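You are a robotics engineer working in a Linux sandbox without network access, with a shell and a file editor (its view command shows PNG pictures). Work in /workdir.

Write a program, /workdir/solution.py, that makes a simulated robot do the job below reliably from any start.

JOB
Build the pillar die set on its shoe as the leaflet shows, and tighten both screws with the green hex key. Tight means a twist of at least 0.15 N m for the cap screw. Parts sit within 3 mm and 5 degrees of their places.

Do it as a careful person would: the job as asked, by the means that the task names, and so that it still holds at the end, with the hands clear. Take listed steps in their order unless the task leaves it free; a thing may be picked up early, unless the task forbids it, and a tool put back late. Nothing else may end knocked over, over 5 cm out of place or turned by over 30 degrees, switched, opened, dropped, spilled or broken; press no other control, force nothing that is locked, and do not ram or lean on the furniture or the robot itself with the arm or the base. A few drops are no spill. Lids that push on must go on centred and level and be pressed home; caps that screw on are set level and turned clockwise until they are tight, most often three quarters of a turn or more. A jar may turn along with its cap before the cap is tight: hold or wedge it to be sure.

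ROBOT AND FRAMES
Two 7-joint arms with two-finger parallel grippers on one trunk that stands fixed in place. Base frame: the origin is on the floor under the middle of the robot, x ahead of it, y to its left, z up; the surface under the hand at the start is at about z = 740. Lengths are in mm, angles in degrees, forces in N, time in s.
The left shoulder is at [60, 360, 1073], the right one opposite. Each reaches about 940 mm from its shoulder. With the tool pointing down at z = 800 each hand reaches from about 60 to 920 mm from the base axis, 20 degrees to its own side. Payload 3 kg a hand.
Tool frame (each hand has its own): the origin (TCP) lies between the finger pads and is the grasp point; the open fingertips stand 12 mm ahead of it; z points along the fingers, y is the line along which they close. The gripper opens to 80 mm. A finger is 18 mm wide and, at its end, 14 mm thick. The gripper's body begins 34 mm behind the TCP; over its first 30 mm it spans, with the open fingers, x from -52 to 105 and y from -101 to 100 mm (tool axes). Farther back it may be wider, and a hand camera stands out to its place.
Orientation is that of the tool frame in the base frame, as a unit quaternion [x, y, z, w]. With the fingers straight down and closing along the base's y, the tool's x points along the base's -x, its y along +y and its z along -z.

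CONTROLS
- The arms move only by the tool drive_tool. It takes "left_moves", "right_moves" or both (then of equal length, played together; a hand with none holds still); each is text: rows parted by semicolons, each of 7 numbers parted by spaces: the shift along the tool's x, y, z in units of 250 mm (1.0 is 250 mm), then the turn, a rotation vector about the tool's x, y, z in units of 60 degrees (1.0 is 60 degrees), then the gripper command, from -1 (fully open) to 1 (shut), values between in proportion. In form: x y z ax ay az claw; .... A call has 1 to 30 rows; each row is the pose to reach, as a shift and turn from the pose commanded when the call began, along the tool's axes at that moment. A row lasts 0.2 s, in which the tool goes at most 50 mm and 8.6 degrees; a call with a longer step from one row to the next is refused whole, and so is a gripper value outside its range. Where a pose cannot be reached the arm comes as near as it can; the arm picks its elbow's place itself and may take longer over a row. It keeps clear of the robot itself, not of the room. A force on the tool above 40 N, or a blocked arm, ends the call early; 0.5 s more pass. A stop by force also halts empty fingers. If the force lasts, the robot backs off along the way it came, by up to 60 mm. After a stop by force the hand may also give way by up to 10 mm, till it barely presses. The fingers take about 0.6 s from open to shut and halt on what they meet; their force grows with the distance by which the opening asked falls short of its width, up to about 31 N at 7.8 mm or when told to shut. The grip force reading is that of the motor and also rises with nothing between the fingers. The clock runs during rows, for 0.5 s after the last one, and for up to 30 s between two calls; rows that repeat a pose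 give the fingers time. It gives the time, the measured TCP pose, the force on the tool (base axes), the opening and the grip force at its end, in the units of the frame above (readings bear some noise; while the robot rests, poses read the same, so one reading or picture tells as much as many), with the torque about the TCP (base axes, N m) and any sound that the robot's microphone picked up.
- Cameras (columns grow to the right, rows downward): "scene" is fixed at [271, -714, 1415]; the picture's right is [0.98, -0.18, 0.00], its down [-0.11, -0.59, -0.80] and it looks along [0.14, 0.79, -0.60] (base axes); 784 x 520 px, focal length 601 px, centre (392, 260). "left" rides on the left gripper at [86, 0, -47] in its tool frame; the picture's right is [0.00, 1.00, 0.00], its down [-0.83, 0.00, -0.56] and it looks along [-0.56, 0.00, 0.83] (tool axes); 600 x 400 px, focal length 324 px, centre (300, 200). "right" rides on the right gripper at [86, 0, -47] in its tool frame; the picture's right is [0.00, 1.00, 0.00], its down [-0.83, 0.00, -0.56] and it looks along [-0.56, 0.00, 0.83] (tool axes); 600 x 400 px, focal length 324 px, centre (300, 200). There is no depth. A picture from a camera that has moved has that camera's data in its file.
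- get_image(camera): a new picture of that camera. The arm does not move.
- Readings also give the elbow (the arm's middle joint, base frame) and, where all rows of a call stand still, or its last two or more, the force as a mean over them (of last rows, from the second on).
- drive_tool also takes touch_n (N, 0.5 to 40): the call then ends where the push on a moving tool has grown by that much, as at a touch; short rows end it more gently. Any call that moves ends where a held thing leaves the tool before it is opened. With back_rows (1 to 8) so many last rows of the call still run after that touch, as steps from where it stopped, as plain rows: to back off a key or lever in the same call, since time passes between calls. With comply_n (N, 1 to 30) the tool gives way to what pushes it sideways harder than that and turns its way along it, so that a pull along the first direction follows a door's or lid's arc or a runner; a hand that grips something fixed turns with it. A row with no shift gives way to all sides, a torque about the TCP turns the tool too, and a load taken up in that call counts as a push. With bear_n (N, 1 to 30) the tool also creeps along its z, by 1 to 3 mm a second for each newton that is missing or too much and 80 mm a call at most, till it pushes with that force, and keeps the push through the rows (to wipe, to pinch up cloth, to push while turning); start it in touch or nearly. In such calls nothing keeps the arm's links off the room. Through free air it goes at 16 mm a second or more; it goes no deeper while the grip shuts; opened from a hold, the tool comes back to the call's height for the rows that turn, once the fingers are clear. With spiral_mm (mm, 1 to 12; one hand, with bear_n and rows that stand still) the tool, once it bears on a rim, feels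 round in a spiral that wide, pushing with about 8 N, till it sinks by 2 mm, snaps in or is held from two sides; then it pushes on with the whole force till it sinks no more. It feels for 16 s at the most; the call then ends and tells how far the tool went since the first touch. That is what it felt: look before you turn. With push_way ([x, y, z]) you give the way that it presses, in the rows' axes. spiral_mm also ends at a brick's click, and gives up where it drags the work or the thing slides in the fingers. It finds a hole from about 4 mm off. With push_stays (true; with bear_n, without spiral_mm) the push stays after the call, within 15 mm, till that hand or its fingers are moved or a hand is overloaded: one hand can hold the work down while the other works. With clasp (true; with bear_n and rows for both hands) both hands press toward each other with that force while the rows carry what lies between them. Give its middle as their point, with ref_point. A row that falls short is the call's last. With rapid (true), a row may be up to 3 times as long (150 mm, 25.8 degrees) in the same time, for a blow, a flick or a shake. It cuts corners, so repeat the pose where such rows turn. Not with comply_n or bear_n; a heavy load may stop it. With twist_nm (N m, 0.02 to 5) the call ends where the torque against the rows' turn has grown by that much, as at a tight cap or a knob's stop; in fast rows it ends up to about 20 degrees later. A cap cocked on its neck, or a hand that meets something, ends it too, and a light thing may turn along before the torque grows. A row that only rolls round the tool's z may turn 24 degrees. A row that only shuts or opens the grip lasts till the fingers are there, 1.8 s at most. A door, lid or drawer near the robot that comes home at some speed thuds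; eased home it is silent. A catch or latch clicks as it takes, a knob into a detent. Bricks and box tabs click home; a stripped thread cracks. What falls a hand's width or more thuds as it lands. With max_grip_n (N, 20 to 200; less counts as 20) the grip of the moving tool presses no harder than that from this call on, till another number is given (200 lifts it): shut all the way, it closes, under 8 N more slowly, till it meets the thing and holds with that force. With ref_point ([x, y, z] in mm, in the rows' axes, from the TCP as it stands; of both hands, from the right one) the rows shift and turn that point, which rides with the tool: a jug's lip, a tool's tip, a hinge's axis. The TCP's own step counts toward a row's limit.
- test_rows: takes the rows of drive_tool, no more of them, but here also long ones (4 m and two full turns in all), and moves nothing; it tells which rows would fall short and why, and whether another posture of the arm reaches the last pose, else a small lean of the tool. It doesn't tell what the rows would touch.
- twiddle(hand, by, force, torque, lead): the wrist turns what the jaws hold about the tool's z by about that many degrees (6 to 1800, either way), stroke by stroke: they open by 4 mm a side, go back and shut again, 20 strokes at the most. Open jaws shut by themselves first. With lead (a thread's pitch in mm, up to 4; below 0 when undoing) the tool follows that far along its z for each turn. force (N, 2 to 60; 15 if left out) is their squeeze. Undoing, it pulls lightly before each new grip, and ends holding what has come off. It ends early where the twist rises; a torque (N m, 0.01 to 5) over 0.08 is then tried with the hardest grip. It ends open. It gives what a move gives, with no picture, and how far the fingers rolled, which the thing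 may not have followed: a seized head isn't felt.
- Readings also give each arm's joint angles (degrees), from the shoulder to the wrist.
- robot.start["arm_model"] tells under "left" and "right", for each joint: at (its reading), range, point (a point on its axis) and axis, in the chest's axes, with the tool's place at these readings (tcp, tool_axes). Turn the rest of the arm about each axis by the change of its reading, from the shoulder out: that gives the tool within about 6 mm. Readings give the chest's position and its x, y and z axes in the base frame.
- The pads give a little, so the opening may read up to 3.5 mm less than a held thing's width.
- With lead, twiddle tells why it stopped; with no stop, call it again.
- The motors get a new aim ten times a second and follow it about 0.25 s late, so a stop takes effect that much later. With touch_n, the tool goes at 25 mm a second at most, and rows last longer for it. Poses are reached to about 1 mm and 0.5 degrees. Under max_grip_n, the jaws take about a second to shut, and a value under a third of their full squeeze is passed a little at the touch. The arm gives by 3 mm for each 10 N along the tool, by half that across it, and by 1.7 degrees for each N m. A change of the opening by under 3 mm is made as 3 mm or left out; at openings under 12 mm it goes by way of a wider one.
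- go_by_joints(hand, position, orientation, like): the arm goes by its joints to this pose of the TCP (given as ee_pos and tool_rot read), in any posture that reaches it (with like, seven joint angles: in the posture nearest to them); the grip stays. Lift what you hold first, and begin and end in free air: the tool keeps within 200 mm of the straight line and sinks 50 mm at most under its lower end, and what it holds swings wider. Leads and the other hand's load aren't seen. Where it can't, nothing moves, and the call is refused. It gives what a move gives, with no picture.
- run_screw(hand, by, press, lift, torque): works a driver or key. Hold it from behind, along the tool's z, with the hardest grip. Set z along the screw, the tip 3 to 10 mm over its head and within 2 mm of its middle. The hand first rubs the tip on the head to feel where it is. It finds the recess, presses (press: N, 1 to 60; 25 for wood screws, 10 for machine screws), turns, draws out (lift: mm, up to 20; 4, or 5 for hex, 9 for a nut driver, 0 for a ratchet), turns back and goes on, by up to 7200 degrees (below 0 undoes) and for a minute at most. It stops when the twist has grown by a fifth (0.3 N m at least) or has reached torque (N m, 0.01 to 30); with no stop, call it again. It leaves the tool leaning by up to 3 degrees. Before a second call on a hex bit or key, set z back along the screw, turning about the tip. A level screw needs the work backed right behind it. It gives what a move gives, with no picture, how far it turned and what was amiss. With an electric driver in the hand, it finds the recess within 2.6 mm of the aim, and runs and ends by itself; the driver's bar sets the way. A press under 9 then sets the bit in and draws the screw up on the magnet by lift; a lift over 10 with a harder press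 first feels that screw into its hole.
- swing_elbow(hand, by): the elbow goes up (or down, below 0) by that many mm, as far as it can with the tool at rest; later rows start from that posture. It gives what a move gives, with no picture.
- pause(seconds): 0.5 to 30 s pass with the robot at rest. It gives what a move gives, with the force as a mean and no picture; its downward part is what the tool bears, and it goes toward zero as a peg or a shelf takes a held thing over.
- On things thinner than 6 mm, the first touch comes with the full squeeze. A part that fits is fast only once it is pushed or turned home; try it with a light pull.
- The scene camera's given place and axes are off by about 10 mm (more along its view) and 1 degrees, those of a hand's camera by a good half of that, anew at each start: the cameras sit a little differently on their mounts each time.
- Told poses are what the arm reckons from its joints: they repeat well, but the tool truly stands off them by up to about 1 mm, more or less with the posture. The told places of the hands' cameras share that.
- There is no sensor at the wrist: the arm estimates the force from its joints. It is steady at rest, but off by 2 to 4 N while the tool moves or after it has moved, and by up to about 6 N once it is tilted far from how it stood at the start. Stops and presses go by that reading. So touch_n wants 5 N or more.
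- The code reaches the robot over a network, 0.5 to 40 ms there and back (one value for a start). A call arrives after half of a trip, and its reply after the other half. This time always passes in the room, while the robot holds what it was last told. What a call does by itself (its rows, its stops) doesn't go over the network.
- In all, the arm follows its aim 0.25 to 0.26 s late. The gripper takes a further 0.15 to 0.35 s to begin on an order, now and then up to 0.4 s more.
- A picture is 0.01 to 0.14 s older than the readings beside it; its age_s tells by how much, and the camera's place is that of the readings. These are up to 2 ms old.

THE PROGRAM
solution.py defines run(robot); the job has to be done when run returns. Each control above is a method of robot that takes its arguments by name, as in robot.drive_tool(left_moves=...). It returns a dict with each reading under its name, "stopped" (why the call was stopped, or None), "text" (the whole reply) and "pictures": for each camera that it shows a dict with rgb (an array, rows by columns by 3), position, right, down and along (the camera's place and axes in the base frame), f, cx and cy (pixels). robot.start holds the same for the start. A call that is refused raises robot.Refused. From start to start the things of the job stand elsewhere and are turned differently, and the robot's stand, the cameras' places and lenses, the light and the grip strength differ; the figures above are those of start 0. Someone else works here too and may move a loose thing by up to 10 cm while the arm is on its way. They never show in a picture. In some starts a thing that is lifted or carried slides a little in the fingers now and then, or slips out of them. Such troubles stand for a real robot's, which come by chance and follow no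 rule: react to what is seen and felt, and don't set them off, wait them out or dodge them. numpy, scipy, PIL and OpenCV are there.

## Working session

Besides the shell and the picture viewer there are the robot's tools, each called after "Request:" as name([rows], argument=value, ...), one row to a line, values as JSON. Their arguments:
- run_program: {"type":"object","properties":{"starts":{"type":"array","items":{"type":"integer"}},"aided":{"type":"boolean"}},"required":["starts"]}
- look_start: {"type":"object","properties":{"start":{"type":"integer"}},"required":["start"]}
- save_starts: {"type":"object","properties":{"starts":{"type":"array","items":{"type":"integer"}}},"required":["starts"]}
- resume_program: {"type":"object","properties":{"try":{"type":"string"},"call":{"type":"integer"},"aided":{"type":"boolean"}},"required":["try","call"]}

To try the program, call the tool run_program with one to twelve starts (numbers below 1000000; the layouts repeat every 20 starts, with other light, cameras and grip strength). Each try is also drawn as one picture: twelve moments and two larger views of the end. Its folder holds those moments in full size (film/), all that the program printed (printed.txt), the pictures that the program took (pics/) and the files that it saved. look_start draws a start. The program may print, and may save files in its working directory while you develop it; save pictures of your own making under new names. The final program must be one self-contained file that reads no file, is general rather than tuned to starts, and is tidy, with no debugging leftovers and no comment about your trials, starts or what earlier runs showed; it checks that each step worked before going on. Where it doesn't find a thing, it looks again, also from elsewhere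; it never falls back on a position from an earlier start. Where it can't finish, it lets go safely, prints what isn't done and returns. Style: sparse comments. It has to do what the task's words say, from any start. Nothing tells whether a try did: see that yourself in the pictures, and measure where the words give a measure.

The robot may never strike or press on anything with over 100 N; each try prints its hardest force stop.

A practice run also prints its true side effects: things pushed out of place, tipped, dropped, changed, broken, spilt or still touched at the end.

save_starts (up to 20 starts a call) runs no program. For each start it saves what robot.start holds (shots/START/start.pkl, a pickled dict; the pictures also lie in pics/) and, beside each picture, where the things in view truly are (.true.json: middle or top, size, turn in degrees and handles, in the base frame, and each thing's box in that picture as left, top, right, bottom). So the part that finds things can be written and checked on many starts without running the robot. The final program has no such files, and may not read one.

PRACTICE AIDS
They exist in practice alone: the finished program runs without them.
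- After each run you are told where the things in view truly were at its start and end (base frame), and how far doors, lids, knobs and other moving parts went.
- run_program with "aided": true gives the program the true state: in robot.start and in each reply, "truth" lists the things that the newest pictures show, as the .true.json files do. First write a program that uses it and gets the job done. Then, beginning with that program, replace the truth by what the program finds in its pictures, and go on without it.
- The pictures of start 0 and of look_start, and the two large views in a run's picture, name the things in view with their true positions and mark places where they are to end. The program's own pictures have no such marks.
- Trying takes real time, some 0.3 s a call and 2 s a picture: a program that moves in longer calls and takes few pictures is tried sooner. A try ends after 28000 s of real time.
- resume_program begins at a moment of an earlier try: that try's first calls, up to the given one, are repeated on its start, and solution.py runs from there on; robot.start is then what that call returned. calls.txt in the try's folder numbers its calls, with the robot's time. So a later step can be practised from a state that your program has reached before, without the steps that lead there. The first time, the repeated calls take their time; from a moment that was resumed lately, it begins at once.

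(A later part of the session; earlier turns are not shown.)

```bash
cd /workdir/dev/src && cat 20_view* 30_kin* 32_relief* 34_find*
```

```text
# ---------------------------------------------------------------- pictures and edge fitting

def camera_pose(picture):
    R = Rotation.from_matrix(np.array([picture['right'], picture['down'], picture['along']]).T).as_matrix()
    return pose(picture['position'], R)


class View:
    """A picture, its camera's pose, and the posed shapes that stand in its way."""

    def __init__(self, picture, camera, screens=()):
        self.rgb = np.asarray(picture['rgb'], np.float32)
        self.f, self.centre = picture['f'], np.array([picture['cx'], picture['cy']]) - 0.5
        self.size = np.array(self.rgb.shape[1::-1])
        self.camera, self.screens, self.maps = camera, list(screens), {}
        smooth = cv2.GaussianBlur(self.rgb, (0, 0), 0.6)
        level = cv2.GaussianBlur(self.rgb.mean(2), (0, 0), 5)[..., None] + 25
        self.slopes = [cv2.Sobel(smooth, cv2.CV_32F, *d) / (8 * level) for d in ((1, 0), (0, 1))]

    @property
    def eye(self):
        return self.camera[:3, 3]

    def relocate(self):
        """Follows a new calibration of the arm that took the picture."""
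        change = inv(self.arm.bench) @ self.told @ self.arm.lens @ inv(self.camera)
        self.camera, self.screens = change @ self.camera, [(shape, change @ T) for shape, T in self.screens]

    def project(self, points):
        q = (points - self.eye) @ self.camera[:3, :3]
        depth = np.maximum(q[..., 2], 1e-3)
        return q[..., :2] / depth[..., None] * self.f + self.centre, depth

    def rays(self, uv):
        d = (np.asarray(uv, float) - self.centre) / self.f
        return np.concatenate([d, np.ones(d.shape[:-1] + (1,))], -1) @ self.camera[:3, :3].T

    def on_level(self, uv, z):
        rays = self.rays(uv)
        return self.eye + rays * ((z - self.eye[2]) / np.minimum(rays[..., 2:], -1e-3))

    def shows(self, points, others=(), margin=3):
        uv, depth = self.project(points)
        seen = (depth > 20) & ((uv > margin) & (uv < self.size - 1 - margin)).all(-1)
        middle = points.mean(0) if len(points) else self.eye
        spread = np.linalg.norm(points - middle, axis=1).max() if len(points) else 0
        sight = middle - self.eye
        for shape, T, grow in [(*s, 2.0) for s in self.screens] + [(*o, -0.4) for o in others]:
            along = np.clip((T[:3, 3] - self.eye) @ sight / max(sight @ sight, 1e-9), 0, 1)
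            if np.linalg.norm(self.eye + along * sight - T[:3, 3]) < shape.radius + spread + 3:
                back = inv(T)
                seen &= ~shape.hides(apply(back, self.eye), apply(back, points), grow)
        return seen

    def sample(self, image, uv):
        uv = np.asarray(uv, np.float32)
        flat = np.resize(uv, (uv.size // 2048 + 1, 1024, 2)) if uv.size else np.zeros((1, 1, 2), np.float32)
        values = cv2.remap(image, flat, None, cv2.INTER_LINEAR, borderMode=cv2.BORDER_REPLICATE)
        return values.reshape(-1, *image.shape[2:])[:uv.size // 2].reshape(uv.shape[:-1] + image.shape[2:])

    def strength(self, uv, normal):
        """How strong an edge with that normal is at uv (points by offsets by 2)."""
        gx, gy = (self.sample(g, uv) for g in self.slopes)
        nx, ny = normal[:, :1, None], normal[:, 1:, None]
        across, along = gx * nx + gy * ny, gy * nx - gx * ny
        return np.maximum(np.sqrt(dot(across, across)) - 0.5 * np.sqrt(dot(along, along)), 0)

    def trace(self, shape, T, others=()):
        """A posed shape's visible edges: points, pixels, pixel normals, pixels per mm along them, kinds."""
        P, tangent, outward, kind = shape.outline(apply(inv(T), self.eye))
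        P = apply(T, P)
        seen = self.shows(P, others)
        P, tangent, outward, kind = P[seen], tangent[seen] @ T[:3, :3].T, outward[seen] @ T[:3, :3].T, kind[seen]
        uv, depth = self.project(P)
        R = self.camera[:3, :3]
        J = (self.f * R.T[:2] - (uv - self.centre)[..., None] * R.T[2]) / depth[:, None, None]
        normal = unit(np.einsum('nij,nj->ni', J, tangent)[:, ::-1] * [1, -1])
        lever = np.einsum('ni,nij->nj', normal, J)
        sign = np.where(dot(lever, outward) < 0, -1, 1)[:, None]
        return P, uv, normal * sign, lever * sign, kind

    def match(self, shape, T, reach, others=()):
        """For each visible edge point its twist Jacobian, pixels to the picture's edge and weight; the most that these could sum to."""
        P, uv, normal, lever, kind = self.trace(shape, T, others)
        if len(P) < 4:
            return np.zeros((0, 6)), np.zeros(0), np.zeros(0), 0
        steps = np.arange(-np.ceil(reach) - 1, np.ceil(reach) + 2)
        s = self.strength(uv[:, None] + steps[:, None] * normal[:, None], normal)
        left, mid, right = s[:, :-2], s[:, 1:-1], s[:, 2:]
        worth = np.where((mid >= left) & (mid > right), mid / (mid + 0.1), 0) * np.exp(-(steps[1:-1] / reach) ** 2)
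        best, each = worth.argmax(1), np.arange(len(P))
        left, mid, right = left[each, best], mid[each, best], right[each, best]
        miss = steps[1:-1][best] + 0.5 * (right - left) / np.maximum(2 * mid - left - right, 1e-9)
        full = np.where(kind == 1, 0.4, 1)
        weight = np.where(worth[each, best] > 0, np.clip((mid - 0.012) / 0.06, 0, 1), 0) * full
        return np.c_[lever, cross(P - T[:3, 3], lever)], np.where(weight > 0, miss, 0), weight, full.sum()


def stiffness(mm, degrees, axes=np.eye(4)):
    R = block_diag(axes[:3, :3], axes[:3, :3])
    return R * np.r_[np.broadcast_to(mm, 3), np.radians(np.broadcast_to(degrees, 3))] ** -2.0 @ R.T


def fit(shape, T, views, prior, others=(), reaches=(5, 4, 3, 2, 2, 2), home=None):
    """Moves T onto the views' edges, held to home by the prior. Gives the pose and what the views tell of it."""
    home = T if home is None else home
    for reach in reaches:
        matches = [v.match(shape, T, reach, others) for v in views]
        step = np.zeros(6)
        for _ in range(3):
            H, g = np.zeros((6, 6)), np.zeros(6)
            for J, miss, weight, _ in matches:
                w = weight / (1 + ((miss - J @ step) / (0.3 * reach)) ** 2)
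                H, g = H + J.T @ (J * w[:, None]), g + J.T @ (w * miss)
            step = np.linalg.solve(H + prior, g - prior @ twist_between(home, T))
        T = nudged(T, step)
    return T, H


def adjust(views, free, fixed, others=(), reaches=(5, 4, 3, 2, 2, 2)):
    """Fits the free bodies (shape, pose, prior) and the views' cameras together, held by the fixed bodies."""
    homes = [T for _, T, _ in free] + [v.camera for v in views]
    prior = block_diag(*[K for _, _, K in free], *[stiffness(0.8, 0.2)] * len(views))
    poses = list(homes)
    for reach in reaches:
        bodies, rows = [(shape, T) for (shape, _, _), T in zip(free, poses)] + fixed, []
        for (k, view), (i, (shape, T)) in itertools.product(enumerate(views, len(free)), enumerate(bodies)):
            J, miss, weight, _ = view.match(shape, T, reach, [*bodies[:i], *bodies[i + 1:], *others])
            whole = np.zeros((len(J), len(homes), 6))
            whole[:, k] = -np.c_[J[:, :3], J[:, 3:] + cross(T[:3, 3] - view.eye, J[:, :3])]
            if i < len(free):
                whole[:, i] = J
            rows.append((whole.reshape(len(J), len(prior)), miss, weight))
        J, miss, weight = (np.concatenate(column) for column in zip(*rows))
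        pull, step = prior @ np.ravel([twist_between(a, b) for a, b in zip(homes, poses)]), np.zeros(len(prior))
        for _ in range(3):
            w = weight / (1 + ((miss - J @ step) / (0.3 * reach)) ** 2)
            step = np.linalg.solve(J.T @ (J * w[:, None]) + prior, J.T @ (w * miss) - pull)
        poses = [nudged(T, twist) for T, twist in zip(poses, step.reshape(-1, 6))]
        for view, T in zip(views, poses[len(free):]):
            view.camera = T
    note('   adjust cams', [(v.index, twist_between(a, v.camera) * [1, 1, 1, 57.3, 57.3, 57.3]) for v, a in zip(views, homes[len(free):])])  # dev
    return poses[:len(free)]


def slide(shape, T, view, reach, others=()):
    """T shifted across the view, by up to reach pixels, to where its edges fit best."""
    P, uv, normal, _, _ = view.trace(shape, T, others)
    if len(P) < 4:
        return T
    some = slice(None, None, 1 + len(P) // 250)
    grid = np.linspace(-reach, reach, 2 * int(reach / 1.5) + 1)
    shifts = np.stack(np.meshgrid(grid, grid), -1).reshape(-1, 2)
    s = view.strength(uv[some, None] + shifts, normal[some])
    du, dv = shifts[(s / (s + 0.06)).mean(0).argmax()]
    return shifted(T, view.camera[:3, :3] @ [du, dv, 0] * view.project(P.mean(0))[1] / view.f)


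def support(shape, T, views, others=()):
    """The share of a posed shape's edges that the views show."""
    matches = [v.match(shape, T, 2, others) for v in views]
    return sum(weight @ np.exp(-miss ** 2) for _, miss, weight, _ in matches) / (sum(m[3] for m in matches) + 10)

# ---------------------------------------------------------------- kinematics

def spin(axis, q):
    K = np.cross(np.eye(3), axis)
    q = np.asarray(q)[..., None, None]
    return np.eye(3) + np.sin(q) * K + (1 - np.cos(q)) * (K @ K)


def times(R, v):
    return np.einsum('...ij,...j->...i', R, v)


def one_axis(axis, p, q):
    return np.arctan2(dot(cross(p, q), axis), dot(p, q) - dot(p, axis) * dot(q, axis))


def two_axes(a, b, p, q, branch):
    """Angles about a and b, b first, that take p to q; nan where there are none."""
    c = a @ b
    u, v = (c * dot(p, b) - dot(q, a)) / (c * c - 1), (c * dot(q, a) - dot(p, b)) / (c * c - 1)
    square = (dot(p, p) - u * u - v * v - 2 * u * v * c) / (1 - c * c)
    w = branch * np.sqrt(np.where(square >= 0, square, np.nan))
    middle = u[..., None] * a + v[..., None] * b + w[..., None] * np.cross(a, b)
    return one_axis(a, middle, q), one_axis(b, p, middle)


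class Linkage:
    """One arm's joints in the base frame, with balls that cover its links."""

    def __init__(self, model, chest):
        self.rest = np.array(model['at'])
        self.low, self.high = np.array(model['range']).T
        self.points = apply(chest, model['point'])
        self.axes = unit(model['axis']) @ chest[:3, :3].T
        self.tool = chest @ pose(model['tcp'], Rotation.from_matrix(np.array(model['tool_axes']).T).as_matrix())
        shoulder, elbow, wrist = self.points[[0, 3, 4]]
        balls = [(2, shoulder + t * (self.points[2] - shoulder), 75) for t in (0, 0.4, 0.8)] + [(3, elbow, 95)]
        balls += [(4, wrist + t * self.axes[4] * np.sign((elbow - wrist) @ self.axes[4]), 68) for t in (100, 190, 280)]
        balls += [(5, wrist + t * self.axes[5], r) for t, r in ((-70, 60), (0, 62), (70, 60))]
        balls += [(6, apply(self.tool, [0, 0, -z]), r) for z, r in ((135, 52), (200, 55), (255, 52))]
        balls += [(7, apply(self.tool, p), r) for p, r in (((0, -70, -70), 48), ((0, 70, -70), 48), ((0, 0, -60), 56),
                                                           ((92, 0, -66), 26), ((0, -48, -8), 26), ((0, 48, -8), 26))]
        self.ball_link, self.ball_at, self.ball_radius = (np.array(c) for c in zip(*balls))

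    def frames(self, q):
        q = np.radians(np.asarray(q, float) - self.rest)
        R, t = np.broadcast_to(np.eye(3), q.shape[:-1] + (3, 3)), np.zeros(q.shape[:-1] + (3,))
        out = [(R, t)]
        for i in range(7):
            S = spin(self.axes[i], q[..., i])
            R, t = R @ S, t + times(R, self.points[i] - S @ self.points[i])
            out.append((R, t))
        return out

    def tool_poses(self, q):
        R, t = self.frames(q)[7]
        T = np.tile(np.eye(4), t.shape[:-1] + (1, 1))
        T[..., :3, :3], T[..., :3, 3] = R, t
        return T @ self.tool

    def balls(self, q):
        frames = self.frames(q)
        return np.stack([frames[k][0] @ p + frames[k][1] for k, p in zip(self.ball_link, self.ball_at)], -2)

    def postures(self, T):
        """A sample of all the joint angles that put the tool at T."""
        a, (shoulder, elbow, wrist, hand) = self.axes, self.points[[0, 3, 4, 6]]
        q7 = np.radians(np.repeat(np.arange(self.low[6] + 3, self.high[6] - 2, 2.5), 4) - self.rest[6])
        flip_wrist, flip_shoulder = np.resize([1, 1, -1, -1], len(q7)), np.resize([1, -1], len(q7))
        whole, back = T @ inv(self.tool), spin(a[6], -q7)
        R, t = whole[:3, :3] @ back, apply(whole, hand - back @ hand)
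        u, v = wrist - elbow, shoulder - elbow
        u, v = u - (u @ a[3]) * a[3], v - (v @ a[3]) * a[3]
        reach = R @ wrist + t - shoulder
        cosine = (u @ u + v @ v - dot(reach, reach)) / (2 * np.linalg.norm(u) * np.linalg.norm(v))
        folded = one_axis(a[3], u, v)
        q4 = folded - np.sign(folded) * np.arccos(np.where(np.abs(cosine) <= 1, cosine, np.nan))
        q5, q6 = two_axes(a[4], a[5], times(R.transpose(0, 2, 1), shoulder - t) - wrist,
                          spin(a[3], -q4) @ (shoulder - elbow) + elbow - wrist, flip_wrist)
        upper = R @ (spin(a[3], q4) @ spin(a[4], q5) @ spin(a[5], q6)).transpose(0, 2, 1)
        q1, q2 = two_axes(a[0], a[1], np.tile(a[2], (len(q7), 1)), upper @ a[2], flip_shoulder)
        q3 = one_axis(a[2], a[1], (spin(a[1], -q2) @ spin(a[0], -q1) @ upper) @ a[1])
        q = (np.degrees(np.c_[q1, q2, q3, q4, q5, q6, q7]) + self.rest - self.low) % 360 + self.low
        return q[(q <= self.high).all(1)]

    def strain(self, q):
        """Grows as joints near their ends, the arm straightens or the elbow leaves its place."""
        room = np.minimum(q - self.low, self.high - q)
        room[..., 3] = np.minimum(room[..., 3] * 2.5, q[..., 3] - 35)
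        ends = (np.maximum(30 - room, 0) ** 2).sum(-1) / 300 + 100 * (room.min(-1) < 6)
        return ends + (q[..., 2] / 60) ** 2 + (q[..., 0] / 100) ** 2 + (q[..., 4] / 130) ** 2

# ---------------------------------------------------------------- what stands in the way

FINGER_SKIN, HAND_SKIN = skin(FINGER, 4.5), skin(HAND, 11)
HAND_SKIN = HAND_SKIN[HAND_SKIN[:, 2] > -200]


class Relief:
    """The height of everything on the table, on a grid of millimetres."""
    ORIGIN, SIZE = np.array([-450, -750]), (1100, 1500)

    def __init__(self, things):
        self.height = np.full(self.SIZE, TABLE, np.float32)
        self.grown = {}
        for shape, T in things:
            back = inv(T)
            for s in shape.solids:
                corners = apply(T, s.corners())[:, :2] - self.ORIGIN
                (i0, j0), (i1, j1) = np.clip([corners.min(0) - 1, corners.max(0) + 3], 0, self.SIZE).astype(int)
                i, j = np.mgrid[i0:i1, j0:j1]
                enter, leave = s.span(apply(back, np.stack([i + self.ORIGIN[0], j + self.ORIGIN[1], 0 * i + 900], -1)), -back[:3, 2])
                window = self.height[i0:i1, j0:j1]
                np.maximum(window, np.where(enter < leave, 900 - enter, TABLE), out=window)

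    def at(self, points, margin=0):
        """The greatest height within margin of each point; the least for a margin below 0."""
        cell = 1 if margin < 10 else 5
        if margin not in self.grown:
            coarse = cv2.dilate(self.height, np.ones((cell, cell), np.uint8))[::cell, ::cell]
            self.grown[margin] = (cv2.dilate if margin > 0 else cv2.erode)(coarse, disc(abs(margin) / cell))
        grown = self.grown[margin]
        index = np.clip(((points[..., :2] - self.ORIGIN) / cell + 0.5).astype(int), 0, np.array(grown.shape) - 1)
        return grown[index[..., 0], index[..., 1]]

    def headroom(self, points, margin):
        return (points[..., 2] - self.at(points, margin)).min(-1, initial=np.inf)


def disc(radius):
    r = np.arange(-int(radius), int(radius) + 1)
    return (np.hypot(r[:, None], r) <= radius + 0.01).astype(np.uint8)
# ---------------------------------------------------------------- finding parts

BOARD_COLOUR = np.array([96, 115, 136])


def ramp(x, a, b):
    return np.clip((x - a) / (b - a), 0, 1)


def likeness(view, colour):
    """For each pixel, how much it looks like that colour; the board's colour sets the white balance."""
    if colour not in view.maps:
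        r, g, b = np.log(cv2.GaussianBlur(view.rgb, (0, 0), 0.8) * view.arm.gain + 10).astype(np.float32).transpose(2, 0, 1)
        rg, gb, light = r - g, g - b, (r + g + b) / 3
        red, tint = ramp(rg - gb, 0.3, 0.55), np.hypot(rg, gb + 0.02)
        dark = np.maximum(ramp(light, 4.1, 3.7) * ramp(tint, 0.3, 0.18), ramp(light, 3.5, 3.2) * ramp(tint, 0.6, 0.4))
        view.maps[colour] = {
            'red': lambda: red,
            'bronze': lambda: ramp(rg + gb + 0.3 * ramp(light, 4.4, 3.6), 0.55, 0.85) * ramp(rg - 0.2 * gb, 0.05, 0.15) * (1 - red),
            'yellow': lambda: ramp(gb - rg, 0.25, 0.45) * ramp(rg, -0.2, -0.08),
            'gold': lambda: ramp(gb - rg, 0.15, 0.35) * ramp(rg, -0.2, -0.08),
            'blue': lambda: ramp(-rg - gb, 0.55, 0.8),
            'green': lambda: ramp(-rg, 0.3, 0.5) * ramp(gb, 0.1, 0.3),
            'black': lambda: np.maximum(dark, ramp(tint, 0.16, 0.08) * ramp(light, 5.1, 4.6)),
            'steel': lambda: np.maximum(ramp(light, 4.3, 3.9) * ramp(tint + 0.3 * gb, 0.45, 0.3), ramp(np.hypot(0.6 * rg - 0.02, gb), 0.17, 0.1)),
            'white': lambda: ramp(tint, 0.2, 0.12) * ramp(light, 4.5, 4.8),
        }[colour]()
    return view.maps[colour]


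def balance(arm, views):
    x, y = np.mgrid[-120:60:6, -280:281:6].reshape(2, -1)
    points = np.c_[x, y, 0 * x][np.abs(y) > 105]
    pixels = [v.sample(v.rgb, v.project(points)[0])[v.shows(points)] for v in views]
    arm.gain = BOARD_COLOUR / np.median(np.vstack(pixels), 0)


def open_pixels(view, things):
    """1 where the view isn't taken up by the fingers or the given things."""
    mask = np.zeros(view.rgb.shape[:2], np.uint8)
    mask[2:-2, 2:-2] = 1
    for shape, T in view.screens + things:
        for s in shape.solids:
            uv, depth = view.project(apply(T, s.corners()))
            if depth.min() > 15:
                cv2.fillConvexPoly(mask, cv2.convexHull(uv.round().astype(np.int32)), 0)
    return cv2.erode(mask, disc(1.5)).astype(np.float32)


class Search:
    """Looks for parts in some views, given the things that are known to be there."""

    def __init__(self, views, things, relief):
        self.views, self.things, self.relief = views, things, relief
        self.open = {view: open_pixels(view, things) for view in views}

    def mean(self, colour, points, views):
        """The summed likeness at the points over the views, and the number of views that count for each."""
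        total, count = 0, 0
        for view in views:
            uv, depth = view.project(points)
            weight = view.sample(self.open[view], uv) * (depth > 20) * np.minimum(300 / depth, 1.5)
            total, count = total + weight * view.sample(likeness(view, colour), uv), count + weight
        return total, count

    def seeds(self, kind, middle, reach):
        cell = 3
        x, y = np.mgrid[-reach[0]:reach[0] + 1:cell, -reach[1]:reach[1] + 1:cell]
        points = np.stack([x + middle[0], y + middle[1], 0.0 * x], -1)
        half = np.sort(np.ptp(kind.shape.corners, axis=0)) / 2
        points[..., 2] = self.relief.at(points) + min(half[0], 9)
        total, count = self.mean(kind.colour, points, self.views)
        share = (total / (count + 0.4)).astype(np.float32) ** 2
        size = max(np.sqrt(half[1] * half[2]) * 0.55, 4) / cell
        score = cv2.GaussianBlur(share, (0, 0), size) - 0.8 * cv2.GaussianBlur(share, (0, 0), 2.5 * size)
        peaks = np.argwhere((score == cv2.dilate(score, disc(size + 2))) & (score > 0.03))
        return [points[i, j] for i, j in sorted(peaks, key=lambda ij: -score[tuple(ij)])]

    def best_views(self, point, n=5):
        ball = point + 8 * np.vstack([np.eye(3), -np.eye(3)[:2]])
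        seen = [(view.shows(ball, self.things, 10).mean() / view.project(point)[1], i) for i, view in enumerate(self.views)]
        return [self.views[i] for share, i in sorted(seen, reverse=True)[:n] if share > 0]

    def coloured(self, kind, flesh, views):
        """The likeness and the weight of the views, summed over each set of a part's inner points."""
        sums = [self.mean(colour, flesh[..., kind.flesh_colours == colour, :], views) for colour in set(kind.flesh_colours)]
        return sum(total.sum(-1) for total, _ in sums), sum(count.sum(-1) for _, count in sums)

    def lay(self, kind, turns, spots, views):
        """Lowers the part, in each of the turns, onto each of its spots; gives the best pose of each turn and its score."""
        hull = (kind.skin[::max(len(kind.skin) // 70, 1)] @ turns.transpose(0, 2, 1))[:, None] + spots[:, :, None]
        places = spots + Z * (self.relief.at(hull, -2) - hull[..., 2]).max(-1, keepdims=True)
        total, count = self.coloured(kind, (kind.flesh @ turns.transpose(0, 2, 1))[:, None] + places[:, :, None], views)
        doubt = 0.15 * count.max() + 1
        score = (total + 0.4 * doubt) / (count + doubt)
        return places[np.arange(len(turns)), score.argmax(1)], score.max(1)

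    def guesses(self, kind, seed, views):
        """Ways in which the part may rest at the seed, flat or leaning on a step; those that fit its colours best."""
        ring = (kind.shape.radius + 10) * np.array([turn(Z, a)[:3, 0] for a in range(0, 360, 15)])
        downhill = -np.minimum(self.relief.at(seed + ring), self.relief.at(seed) + 16) @ unit(ring)
        leans = [np.eye(4)] + [turn(np.cross(Z, downhill), a) for a in (14, 28, 42) if np.linalg.norm(downhill) > 8]
        turns = []
        for rest in kind.rests:
            upright = abs(rest[2, 2]) > 0.999
            yaws = [0] if kind.round and upright else range(0, 180 if upright else 360, 10 if kind.shape.radius > 35 else 15)
            turns += [(lean @ turn(Z, yaw) @ rest)[:3, :3] for yaw in yaws for lean in leans]
        turns = np.array(turns)
        grid = np.array([(i, j, 0) for i in range(-2, 3) for j in range(-2, 3) if i * i + j * j < 6])
        places, spread = np.tile(seed, (len(turns), 1)), max(kind.shape.radius / 4.5, 4.5)
        for kept in (150, 100, 60):
            places, score = self.lay(kind, turns, places[:, None] + spread * grid, views[:4])
            order = np.argsort(-score)[:kept]
            turns, places, score, spread = turns[order], places[order], score[order], spread / 2.5
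        found = []
        for R, place in zip(turns[score > max(0.3, score[0] - 0.22)], places):
            if len(found) < 14 and all(np.dot(misfit(kind, pose(place, R), other), (2, 1)) > 22 for other in found):
                found.append(pose(place, R))
        return found

    def near(self, T):
        return [(BOARD, np.eye(4))] + [(shape, place) for shape, place in self.things
                                       if np.linalg.norm(place[:3, 3] - T[:3, 3]) < shape.radius + 160]

    def merit(self, kind, T, views):
        total, count = self.coloured(kind, apply(T, kind.flesh), views)
        afloat = max(self.relief.headroom(apply(T, kind.skin), 2), -self.relief.headroom(apply(T, kind.skin), -3))
        self.last = (support(kind.shape, T, views, self.near(T)), total / (count + 8), afloat)  # dev
        return support(kind.shape, T, views, self.near(T)) * ramp(total / (count + 8), 0.1, 0.6) * ramp(afloat, 16, 3)

    def refine(self, kind, T, views, reaches=(6, 5, 4, 3)):
        T = kind.tidy(fit(kind.shape, T, views, stiffness(5, 12), self.near(T), reaches)[0])
        return self.merit(kind, T, views), T

    def polish(self, kind, T, views):
        """Fits again from slightly different poses, and lays the part flat where it seems to lie so."""
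        best = self.refine(kind, T, views, (3, 3, 2, 2))
        for _ in range(4):
            T = best[1]
            along = T[:3, 2 if kind.round else 1]
            starts = [T, shifted(T, 3 * along), shifted(T, -3 * along), self.levelled(kind, T, 25)]
            again = max((self.refine(kind, start, views, (4, 3, 3, 2, 2)) for start in starts), key=first)
            best, gain = max(best, again, key=first), again[0] - best[0]
            if gain < 0.02:
                break
        T = self.levelled(kind, best[1], 7)
        T = fit(kind.shape, T, views, stiffness([3, 3, 0.05], [0.05, 0.05, 8]), self.near(T), (3, 2, 2))[0]
        return max(best, (self.merit(kind, T, views) * 1.1, kind.tidy(T)), key=first)

    def levelled(self, kind, T, within):
        downs = [S[:3, :3] @ -rest[2, :3] for rest in kind.rests for S in kind.symmetries()]
        down = max((T[:3, :3] @ down for down in downs), key=lambda down: -down[2])
        if angle(down, -Z) > within:
            return T
        T = pose(T[:3, 3], swing(down, -Z)[:3, :3] @ T[:3, :3])
        return shifted(T, -Z * self.relief.headroom(apply(T, kind.skin), -3))

    def seated(self, kind, seat, mm=1.0, degrees=1.0):
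        """How well the views show the part at a seat that holds it, and its pose there."""
        views = self.best_views(apply(seat, 0.7 * kind.top * Z))
        T = fit(kind.shape, seat, views, stiffness(mm, degrees), self.near(seat), (3, 3, 2, 2))[0]
        return support(kind.shape, T, views, self.near(T)), T

    def absent(self, kind, T):
        views = [v for v in self.views if v.project(T[:3, 3])[1] < 380 and v.shows(apply(T, kind.flesh), self.things, 12).mean() > 0.85]
        if not views:
            return False
        T = fit(kind.shape, T, views, stiffness(1.5, 3), self.near(T), (3, 2))[0]
        return support(kind.shape, T, views, self.near(T)) < 0.27

    def find(self, kind, middle=(0, 0), reach=(270, 420), hints=()):
        """The best pose for a part of that kind near the middle, and before it its merit, from 0 to 1."""
        best = 0, None
        for seed in [*hints, *self.seeds(kind, middle, reach)[:8]]:
            views = self.best_views(seed[:3, 3] if seed.ndim == 2 else seed)
            if views and best[0] < SURE:
                guesses = [seed] if seed.ndim == 2 else self.guesses(kind, seed, views)
                rough = sorted((self.refine(kind, T, views[:4]) for T in guesses), key=first, reverse=True)
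                best = max([best] + [self.polish(kind, T, views) for merit, T in rough[:3] if merit > max(0.22, 0.75 * rough[0][0])],
                           key=first)
        return best


def first(pair):
    return pair[0]


SURE, LIKELY = 0.6, 0.47


def misfit(kind, A, B):
    """How far two placements of a part differ in mm and degrees, its symmetry aside."""
    mm = np.linalg.norm(A[:3, 3] - B[:3, 3])
    if kind.round:
        degrees = angle(A[:3, 2], B[:3, 2])
        return mm, min(degrees, 180 - degrees) if kind.reversible else degrees
    return mm, min(gap(A @ S, B)[1] for S in kind.symmetries())
```

```bash
cd /workdir/dev/src && cat 35_arm* 40_cell* 42_board* 44_scene*
```

```text
# ---------------------------------------------------------------- one arm

class Arm:
    """Moves one arm and takes its pictures. Poses are in the bench frame, as this arm reckons it."""

    def __init__(self, robot, side):
        self.robot, self.side = robot, side
        self.sign = 1 if side == 'left' else -1
        self.linkage = Linkage(robot.start['arm_model'][side], pose(robot.start['chest position']))
        self.bench = pose([0, 0, TABLE_HEIGHT - TABLE])
        self.claw, self.load, self.parked, self.bound_for, self.aim = -1.0, None, False, [], np.eye(4)
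        self.read(robot.start)
        self.told_lens = inv(self.told) @ camera_pose(robot.start['pictures'][side])
        self.lens, self.gain = self.told_lens, np.ones(3)

    def read(self, reply):
        position, rotation, joints, force, self.width = (
            reply[f'{self.side}_{key}'] for key in ('ee_pos', 'tool_rot', 'joint angles', 'force', 'width'))
        self.told = pose(position, Rotation.from_quat(rotation).as_matrix())
        self.said = reply['text']
        self.joints, self.force = np.array(joints), np.array(force) @ self.bench[:3, :3]
        note(self.side, 't', reply['t'], 'at', self.tool[:3, 3], 'F', self.force, 'w', self.width, 'q', self.joints.round(), reply['stopped'] or '')  # dev
        return reply

    @property
    def tool(self):
        return inv(self.bench) @ self.told

    def balls(self, joints=None):
        return apply(inv(self.bench), self.linkage.balls(self.joints if joints is None else joints))

    def postures(self, T):
        return self.linkage.postures(self.bench @ T)

    def gripper(self):
        return [(HAND, self.tool)] + [(FINGER, self.tool @ F) for F in finger_poses(self.width + 5.5 * bool(self.load))]

    def rows(self, rows, **options):
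        text = ';'.join(' '.join(f'{v:.5f}' for v in row) for row in rows)
        return self.read(self.robot.drive_tool(**{self.side + '_moves': text}, **options))

    def steadied(self):
        """The tool's pose, with the scatter of its last arrival halved."""
        mm, degrees = gap(self.tool, self.aim)
        return nudged(self.tool, twist_between(self.tool, self.aim) / 2) if mm < 1.2 and degrees < 0.7 else self.tool

    def move(self, goal, step=40.0, **options):
        """Goes straight to the goal in rows of step mm; gives the reason where it was stopped."""
        while True:
            here, self.aim = self.steadied(), goal
            d = twist_between(np.eye(4), inv(here) @ goal)
            d[3:] = np.degrees(d[3:])
            n = int(np.ceil(max(np.linalg.norm(d[:3]) / step, np.linalg.norm(d[3:]) / 8, 1)))
            shares = np.arange(1, min(n, 29) + 1) / n
            rows = [[*d[:3] * s / 250, *d[3:] * s / 60, self.claw] for s in [*shares, shares[-1]]]
            stopped = self.rows(rows, **options)['stopped']
            if stopped or n < 30 or gap(self.tool, goal)[0] > np.linalg.norm(d[:3]) - step:
                return stopped

    def shift(self, d, step=40.0, **options):
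        return self.move(shifted(self.tool, d), step, **options)

    def go(self, goal, joints):
        T = self.bench @ goal
        return self.read(self.robot.go_by_joints(
            hand=self.side, position=T[:3, 3].tolist(), like=np.asarray(joints).tolist(),
            orientation=Rotation.from_matrix(T[:3, :3]).as_quat().tolist()))['stopped']

    def jaws(self, width, **options):
        self.claw = float(np.clip(1 - width / 40, -1, 1))
        self.rows([[0] * 6 + [self.claw]], **options)

    def rest(self, seconds=0.5):
        self.read(self.robot.pause(seconds=seconds))

    def view(self, screens=()):
        self.rest()
        picture = self.robot.get_image(camera=self.side)['pictures'][self.side]
        self.told = pose(self.told[:3, 3], (camera_pose(picture) @ inv(self.told_lens))[:3, :3])
        view = View(picture, self.tool @ self.lens, self.gripper()[1:] + list(screens))
        view.arm, view.told = self, self.told
        keep(view, picture)  # dev
        return view

    def aimed(self, target, distance, yaw, pitch):
        """The tool pose that puts the target in the middle of the picture."""
        R = turn(Z, yaw) @ turn(Y, pitch) @ DOWN
        return shifted(R, target - apply(R @ self.lens, distance * Z))
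# ---------------------------------------------------------------- both arms in the room

class Trouble(Exception):
    """Something went wrong that another try may mend."""


class Lost(Exception):
    """The job can't go on."""


def raised(T, level):
    return shifted(T, max(level - T[2, 3], 0) * Z)


def nearest(postures, joints, within=70):
    distance = np.linalg.norm(postures - joints, axis=1)
    return postures[distance.argmin()] if len(postures) and distance.min() < within else None


def between(a, b):
    return np.linspace(a, b, int(np.abs(a - b).max() / 2.5) + 2)


class Cell:
    """Moves the arms clear of each other and of what is on the table."""

    def __init__(self, robot):
        self.robot = robot
        self.arms = Arm(robot, 'left'), Arm(robot, 'right')
        self.relief = Relief([(Shape(block(2000, 2000, TABLE, 130), step=500), np.eye(4))])

    def other(self, arm):
        return self.arms[arm is self.arms[0]]

    def spacing(self, arm, joints):
        other = self.other(arm)
        theirs = other.balls(np.array([other.joints, *other.bound_for]))
        apart = np.linalg.norm(arm.balls(joints)[..., None, None, :] - theirs, axis=-1)
        return (apart - arm.linkage.ball_radius[:, None, None] - other.linkage.ball_radius).min((-1, -2, -3))

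    def links_clear(self, arm, joints):
        links = np.flatnonzero((arm.linkage.ball_link >= 4) & (arm.linkage.ball_link <= 6))
        return self.relief.headroom(arm.balls(joints)[..., links, :] - np.outer(arm.linkage.ball_radius[links], 0.8 * Z), 30) > 0

    def posture(self, arm, T, beside=False, moving=1.0):
        """The easiest joint angles for that pose and their cost; beside keeps off the other arm as it stands."""
        q = arm.postures(T)
        cost = arm.linkage.strain(q) + moving * np.abs(q - arm.joints).max(1, initial=0) / 150
        q, cost = q[np.argsort(cost)[:16]], np.sort(cost)[:16]
        if len(q):
            cost = np.where(self.links_clear(arm, q), cost, np.inf)
            if beside:
                cost = np.where(self.spacing(arm, q) > 20, cost, np.inf)
        return (q[cost.argmin()], cost.min()) if len(q) and cost.min() < 100 else (None, np.inf)

    def path_clear(self, arm, path):
        points = np.vstack([HAND_SKIN[::5]] + [apply(F, FINGER.corners) for F in finger_poses(arm.width)]
                           + ([apply(arm.load.in_hand, arm.load.kind.skin[::3])] if arm.load else []))
        tools = inv(arm.bench) @ arm.linkage.tool_poses(path)
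        points = points @ tools[:, :3, :3].transpose(0, 2, 1) + tools[:, None, :3, 3]
        return self.relief.headroom(points, 20).min() > 18 and self.links_clear(arm, path).all()

    def route(self, arm, goal, joints):
        for level in (-np.inf, *range(80, 440, 25)):
            start, end = raised(arm.tool, level), raised(goal, level)
            first, last = nearest(arm.postures(start), arm.joints), nearest(arm.postures(end), joints)
            if first is not None and last is not None and self.path_clear(arm, between(first, last)):
                whole = np.vstack([between(arm.joints, first), between(first, last), between(last, joints)])
                return start, end, last, self.spacing(arm, whole).min()

    def travel(self, arm, goal, joints=None, down=True):
        """Takes the tool through free air to above the goal, and down to it."""
        joints = self.posture(arm, goal)[0] if joints is None else joints
        route = self.route(arm, goal, joints) if joints is not None else None
        if route is None:
            raise Trouble(f'the {arm.side} arm has no way there')
        start, end, last, spacing = route
        note('travel', arm.side, goal[:3, 3], 'level', start[2, 3].round(), end[2, 3].round(), 'spacing', spacing.round(), joints.round())  # dev
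        if spacing < 10:
            self.park(self.other(arm))
        arm.parked = False
        stopped = gap(arm.tool, start)[0] > 2 and arm.move(start)
        for last_try in (False, True):
            try:
                stopped = stopped or arm.go(end, last)
                break
            except self.robot.Refused as refusal:
                note('refused', refusal)  # dev
                if last_try or self.other(arm).parked:
                    raise Trouble(f'the {arm.side} arm has no way there') from refusal
                self.park(self.other(arm))
        if stopped or down and gap(arm.tool, goal)[0] > 2 and arm.move(goal, 30):
            arm.shift(40 * Z)
            raise Trouble(f'the {arm.side} arm was stopped on its way')

    def park(self, arm):
        if not arm.parked:
            arm.parked = True
            self.travel(arm, inv(arm.bench) @ shifted(DOWN, [400, 560 * arm.sign, 1080]))
            arm.parked = True

    def vantages(self, arm, points, distance, earlier=(), things=(), beside=False, pitches=(-20, 0, 16, 32)):
        """Poses from which the arm's camera sees the points, unlike the earlier views; the best first."""
        target, options = points.mean(0), []
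        for yaw, pitch in itertools.product(range(-180, 180, 20), pitches):
            T = arm.aimed(target, distance, yaw, pitch)
            camera = T @ arm.lens
            if self.relief.headroom(apply(T, np.vstack([HAND_SKIN[::5], [[0, -54, 12], [0, 54, 12]]])), 20) < 20:
                continue
            joints, cost = self.posture(arm, T, beside)
            if joints is not None:
                hidden = np.zeros(len(points), bool)
                for shape, place in things:
                    hidden |= shape.hides(apply(inv(place), camera[:3, 3]), apply(inv(place), points))
                cost += 12 * hidden.mean() + 0.3 * (pitch < 0)
                cost += sum(4 * np.exp(-(angle(v.eye - target, camera[:3, 3] - target) / 28) ** 2)
                            + 2 * np.exp(-(gap(v.camera, camera)[1] / 55) ** 2) for v in earlier)
                options.append((cost, T, joints))
        return sorted(options, key=lambda option: option[0])

    def look(self, arm, points, distance, earlier=(), things=(), beside=False, **options):
        for _, T, joints in self.vantages(arm, points, distance, earlier, things, beside, **options)[:6]:
            route = self.route(arm, T, joints)
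            if route is None or beside and route[3] < 10:
                continue
            try:
                self.travel(arm, T, joints)
            except Trouble:
                continue
            return [arm.view(self.other(arm).gripper())]
        return []
# ---------------------------------------------------------------- finding the board, calibrating the cameras

def board_in(view):
    """The board's pose in a view from high above, or None."""
    cell, n = 4, 150
    x, y = np.mgrid[-n:n + 1, -n:n + 1] * cell
    points = np.stack([x, y, 0 * x], -1) + view.on_level(view.centre, 0)
    rgb = np.log(view.sample(view.rgb, view.project(points)[0]) + 8)
    seen = view.shows(points.reshape(-1, 3)).reshape(x.shape)
    blue = rgb[..., 2] - rgb[..., 0]
    blue = np.clip(blue - np.mean(np.percentile(blue[seen], [15, 92])), -0.3, 0.3).astype(np.float32) * seen
    guesses = []
    for yaw in range(-90, 90, 3):
        local = np.abs(apply(turn(Z, -yaw), np.stack([x, y, 0 * x], -1)[55:-55, 55:-55])[..., :2]) - BOARD_HALF
        inside, around = local.max(-1) < 0, np.abs(local.max(-1) - 20) < 20
        response = cv2.filter2D(blue, -1, (inside / inside.sum() - around / around.sum()).astype(np.float32))
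        guesses.append((response.max(), yaw, points.reshape(-1, 3)[response.argmax()]))
    _, yaw, middle = max(guesses, key=lambda guess: guess[0])
    fits = [fit_landmark(view, shifted(turn(Z, yaw + flip), middle))[0] for flip in (0, 180)]
    best = max(fits, key=lambda T: support(LANDMARK, T, [view]))
    note('board', yaw, middle, best[:3, 3], [support(LANDMARK, T, [view]) for T in fits])  # dev
    if support(LANDMARK, best, [view]) > 0.4:
        return shifted(turn(Z, heading(best[:3, 0])), best[:3, 3] * [1, 1, 0])


def fit_landmark(view, T):
    fits = (fit(LANDMARK, slide(LANDMARK, T, view, 30), [view], stiffness(20, 3), reaches=(10, 8, 6, 5, 4, 3, 3, 2, 2)),
            fit(LANDMARK, T, [view], stiffness(20, 3), reaches=(3, 3, 2, 2, 2)))
    return max(fits, key=lambda found: support(LANDMARK, found[0], [view]))


def find_board(cell):
    for arm, x, y in zip(itertools.cycle(cell.arms), (540, 540, 680, 680, 480, 480), (20, -80, 200, -250, 300, -350)):
        cell.park(cell.other(arm))
        for view in cell.look(arm, np.array([[x, y, 0.0]]), 520, pitches=(24, 32)):
            board = board_in(view)
            if board is not None:
                for each in cell.arms:
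                    each.bench = each.bench @ board
                return view
    raise Lost('the board was not found')


def calibrate(arm, views):
    """Finds where the arm's camera truly sits and where the board lies, and corrects the views."""
    fits = [(v, *fit_landmark(v, np.eye(4))) for v in views]
    fits = [(v.told, inv(v.camera) @ T, H) for v, T, H in fits if support(LANDMARK, T, [v]) > 0.45]
    if len(fits) < 3:
        return False
    weights = [np.linalg.cholesky(np.linalg.inv(np.linalg.inv(H + 1e-9 * np.eye(6)) + np.linalg.inv(stiffness(0.3, 0.05)))).T
               for _, _, H in fits]

    def unpack(x):
        return arm.told_lens @ nudged(np.eye(4), x[:6]), nudged(arm.bench, x[6:])

    def misses(x):
        lens, bench = unpack(x)
        each = [W @ twist_between(np.eye(4), inv(bench) @ told @ lens @ seen) for (told, seen, _), W in zip(fits, weights)]
        return np.r_[np.ravel(each), (bench[2, 3] - TABLE_HEIGHT + TABLE) / 0.4, np.degrees(bench[:2, 2]) / 0.3,
                     x[:3] / 8, np.degrees(x[3:6])]

    result = least_squares(misses, np.zeros(12), x_scale=np.repeat([1, 0.01, 1, 0.01], 3), loss='soft_l1', f_scale=2)
    arm.lens, arm.bench = unpack(result.x)
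    note('calibrated', arm.side, len(fits), 'of', len(views), result.x[:6] * [1, 1, 1, 57.3, 57.3, 57.3], 'bench', arm.bench[:3, 3], Rotation.from_matrix(arm.bench[:3, :3]).as_rotvec(degrees=True), 'rms', np.sqrt(np.mean(result.fun ** 2)).round(2))  # dev
    for v in views:
        v.relocate()
    return True
# ---------------------------------------------------------------- what is known of the table

LEAFLET = Shape(block(6, 450, 0, 335), step=100)
RACKS = Shape(*BOARD.solids[1:], step=4)
RACK_SEATS = {DOWEL: [pose([RACK_X, y, 23.5]) for y in (143, 177)], PILLAR: [pose([RACK_X, y, 57]) for y in (217, 262)],
              KEY: [shifted(turn(Z, 90), [RACK_X, KEY_Y, 66])]}


def leaflet_in(search):
    """The leaflet's pose, by the white edge on which it stands."""
    x, y = np.mgrid[100:460:4, -520:521:4]
    total, count = search.mean('white', np.stack([x, y, 0 * x + TABLE], -1), search.views)
    white, guesses = (total / (count + 0.3)).astype(np.float32), []
    u, v = np.mgrid[-160:161:4, -240:241:4]
    for yaw in range(-36, 37, 2):
        behind, along, _ = apply(turn(Z, -yaw), np.stack([u, v, 0 * u], -1)).transpose(2, 0, 1)
        edge = np.sign(behind) * (np.abs(behind) < 20) * (np.abs(along) < 210)
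        response = cv2.filter2D(white, -1, (2 * edge / np.abs(edge).sum()).astype(np.float32), borderType=cv2.BORDER_CONSTANT) * (x > 140)
        guesses.append((response.max(), shifted(turn(Z, yaw), [x.flat[response.argmax()] - 6, y.flat[response.argmax()], TABLE])))
    contrast, foot = max(guesses, key=first)
    note('leaflet', contrast, foot[:3, 3], heading(foot[:3, 0]))  # dev
    return [(LEAFLET, foot @ turn(Y, 33))] if contrast > 0.25 else []


class Scene:
    """Keeps track of the parts, and looks for those whose place isn't known."""

    def __init__(self, cell):
        self.cell = cell
        self.shoe = pose([*SHOE_AT, 0])
        self.leaflet = []
        self.parts = [Part(kind) for kind in (KEY, PILLAR, PILLAR, DOWEL, DOWEL, TOP_PLATE, SPRING, SPRING, BRIDGE, BUSH, BUSH,
                                              SHANK_PLATE, DIE_PLATE, PUNCH, SCREW, SCREW, BUTTON)]

    def assembly(self, without=None):
        return [(SHOE, self.shoe)] + [(p.kind.shape, p.pose) for p in self.parts if p.fitted and p is not without]

    def loose(self, without=None):
        return [(p.kind.shape, p.pose) for p in self.parts if p.pose is not None and not p.fitted and p is not without]

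    def things(self, without=None):
        return [(RACKS, np.eye(4)), (NEST, np.eye(4))] + self.leaflet + self.assembly(without) + self.loose(without)

    def guides(self, step):
        return [p for p in self.parts if p.fitted and p.kind is step.guide and (not p.kind.round or p.pose[1, 3] * step.y >= 0)]

    def relief(self, without=None):
        return Relief([(BOARD, np.eye(4))] + self.things(without))

    def update(self):
        self.cell.relief = self.relief()

    def refit(self, views, newcomers=()):
        """Fits the assembly's parts and some new bodies (shape, pose, prior) to the views; gives the new bodies' poses."""
        fitted = [p for p in self.parts if p.fitted]
        free = [(p.kind.shape, p.pose, stiffness([0.5, 0.5, 0.1], 1 if p.kind.round else 0.5)) for p in fitted]
        fixed = [(SHOE, self.shoe), (BOARD, np.eye(4))]
        poses = adjust(views, [*newcomers, *free], fixed, [(NEST, np.eye(4))] + self.loose(), (4, 3, 2, 2, 2))
        note('   refit', [(p.kind.name[-6:], round(gap(p.pose, T)[0], 1), round(gap(p.pose, T)[1], 1)) for p, T in zip(fitted, poses[len(newcomers):]) if max(gap(p.pose, T)) > 0.7])  # dev
        sketch(views, [(b[0], T) for b, T in zip([*newcomers, *free], poses)] + fixed)  # dev
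        for part, T in zip(fitted, poses[len(newcomers):]):
            part.pose = T
        return poses[:len(newcomers)]

    def forget(self, part):
        part.last, part.pose = part.pose[:3, 3], None
        self.update()

    def search(self, views, part):
        return Search(views, self.things(part), self.relief(part))

    def survey(self, arm, calibrating=False):
        """Pictures of the arm's half of the table."""
        self.cell.park(self.cell.other(arm))
        views = []
        for pitch in (32, 0, 8, -8, 16) if calibrating else (16,):
            views += self.cell.look(arm, np.array([[-10.0, 0, 10]]), 290, views, pitches=(pitch,))
        if calibrating and not calibrate(arm, views):
            raise Trouble(f'the {arm.side} camera could not be calibrated')
        outer = []
        for x, y in ((-100, 140), (70, 150), (60, 280), (-100, 280)):
            outer += self.cell.look(arm, np.array([[x, y * arm.sign, 10.0]]), 310, outer, pitches=(0, 16, 32))
        if calibrating:
            calibrate(arm, views + outer)
            balance(arm, views + outer)
        return views + outer

    def set_up(self):
        overview = find_board(self.cell)
        views = self.survey(self.cell.arms[0], True) + self.survey(self.cell.arms[1], True)
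        overview.relocate()
        self.leaflet = leaflet_in(Search(views + [overview], self.things(), None))
        self.shoe = fit(SHOE, self.shoe, views, stiffness([2, 2, 0.01], [0.01, 0.01, 1]), [(NEST, np.eye(4))], (3, 2, 2))[0]
        for part in self.parts:
            self.spot(part, views)
        self.update()

    def spot(self, part, views, middle=(0, 0), reach=(270, 420)):
        """Looks for a loose part in the views, first where it should be; tells whether it is there."""
        search = self.search(views, part)
        taken = [p.pose for p in self.parts if p is not part and p.pose is not None]
        for seat in RACK_SEATS.get(part.kind, ()):
            if all(gap(seat, T)[0] > 8 for T in taken) and (np.abs(seat[:2, 3] - middle) <= reach).all():
                merit, T = search.seated(part.kind, seat)
                if merit > LIKELY:
                    note('racked', part.kind.name, round(merit, 2), T[:3, 3], angle(T[:3, 2], Z).round(1))  # dev
                    part.pose = T
                    return True
        merit, T = search.find(part.kind, middle, reach, [] if part.pose is None else [part.pose])
        note('spot', part.kind.name, round(merit, 2), None if T is None else (T[:3, 3], angle(T[:3, 2], Z).round(1)), [v.index for v in views])  # dev
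        part.pose = T if merit > LIKELY else None
        return part.pose is not None

    def close_views(self, point, distance, count, arm=None):
        arm = arm or self.cell.arms[int(point[1] + self.cell.arms[0].bench[1, 3] < 0)]
        points, views = point + 12 * np.vstack([np.eye(3), -np.eye(3)[:2]]), []
        for _ in range(count):
            views += self.cell.look(arm, points, distance, views, self.things(), pitches=(0, 16, 32))
        return views

    def hunt(self, part):
        """Looks for a lost part: near where it was, then all over, then round the table's rim."""
        views, near = [], part.last
        if near is not None:
            views = self.close_views(np.r_[near[:2], 10], 300, 3)
            self.spot(part, views, near[:2], (180, 180))
        for arm in sorted(self.cell.arms, key=lambda arm: near is not None and arm.sign * near[1] < 0):
            if part.pose is None:
                views += self.survey(arm)
                self.review(views)
                self.spot(part, views)
        for x, y in ((-120, 430), (100, 430), (-120, -430), (100, -430), (190, 0), (-170, 0), (0, 580), (0, -580)):
            if part.pose is None:
                self.spot(part, self.close_views(np.array([x, y, 0.0]), 330, 2), (x, y), (200, 200))
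        self.update()
        if part.pose is None:
            raise Lost(f'the {part.kind.name} was not found')

    def review(self, views, without=None):
        """Looks again for the loose parts that the views should show and don't."""
        for part in self.parts:
            if part.pose is not None and not part.fitted and part is not without:
                search = Search(views, self.things(part), None)
                if search.absent(part.kind, part.pose):
                    note('absent', part.kind.name, part.pose[:3, 3])  # dev
                    part.last = part.pose[:3, 3]
                    self.spot(part, views, part.last[:2], (130, 130))
        self.update()
```

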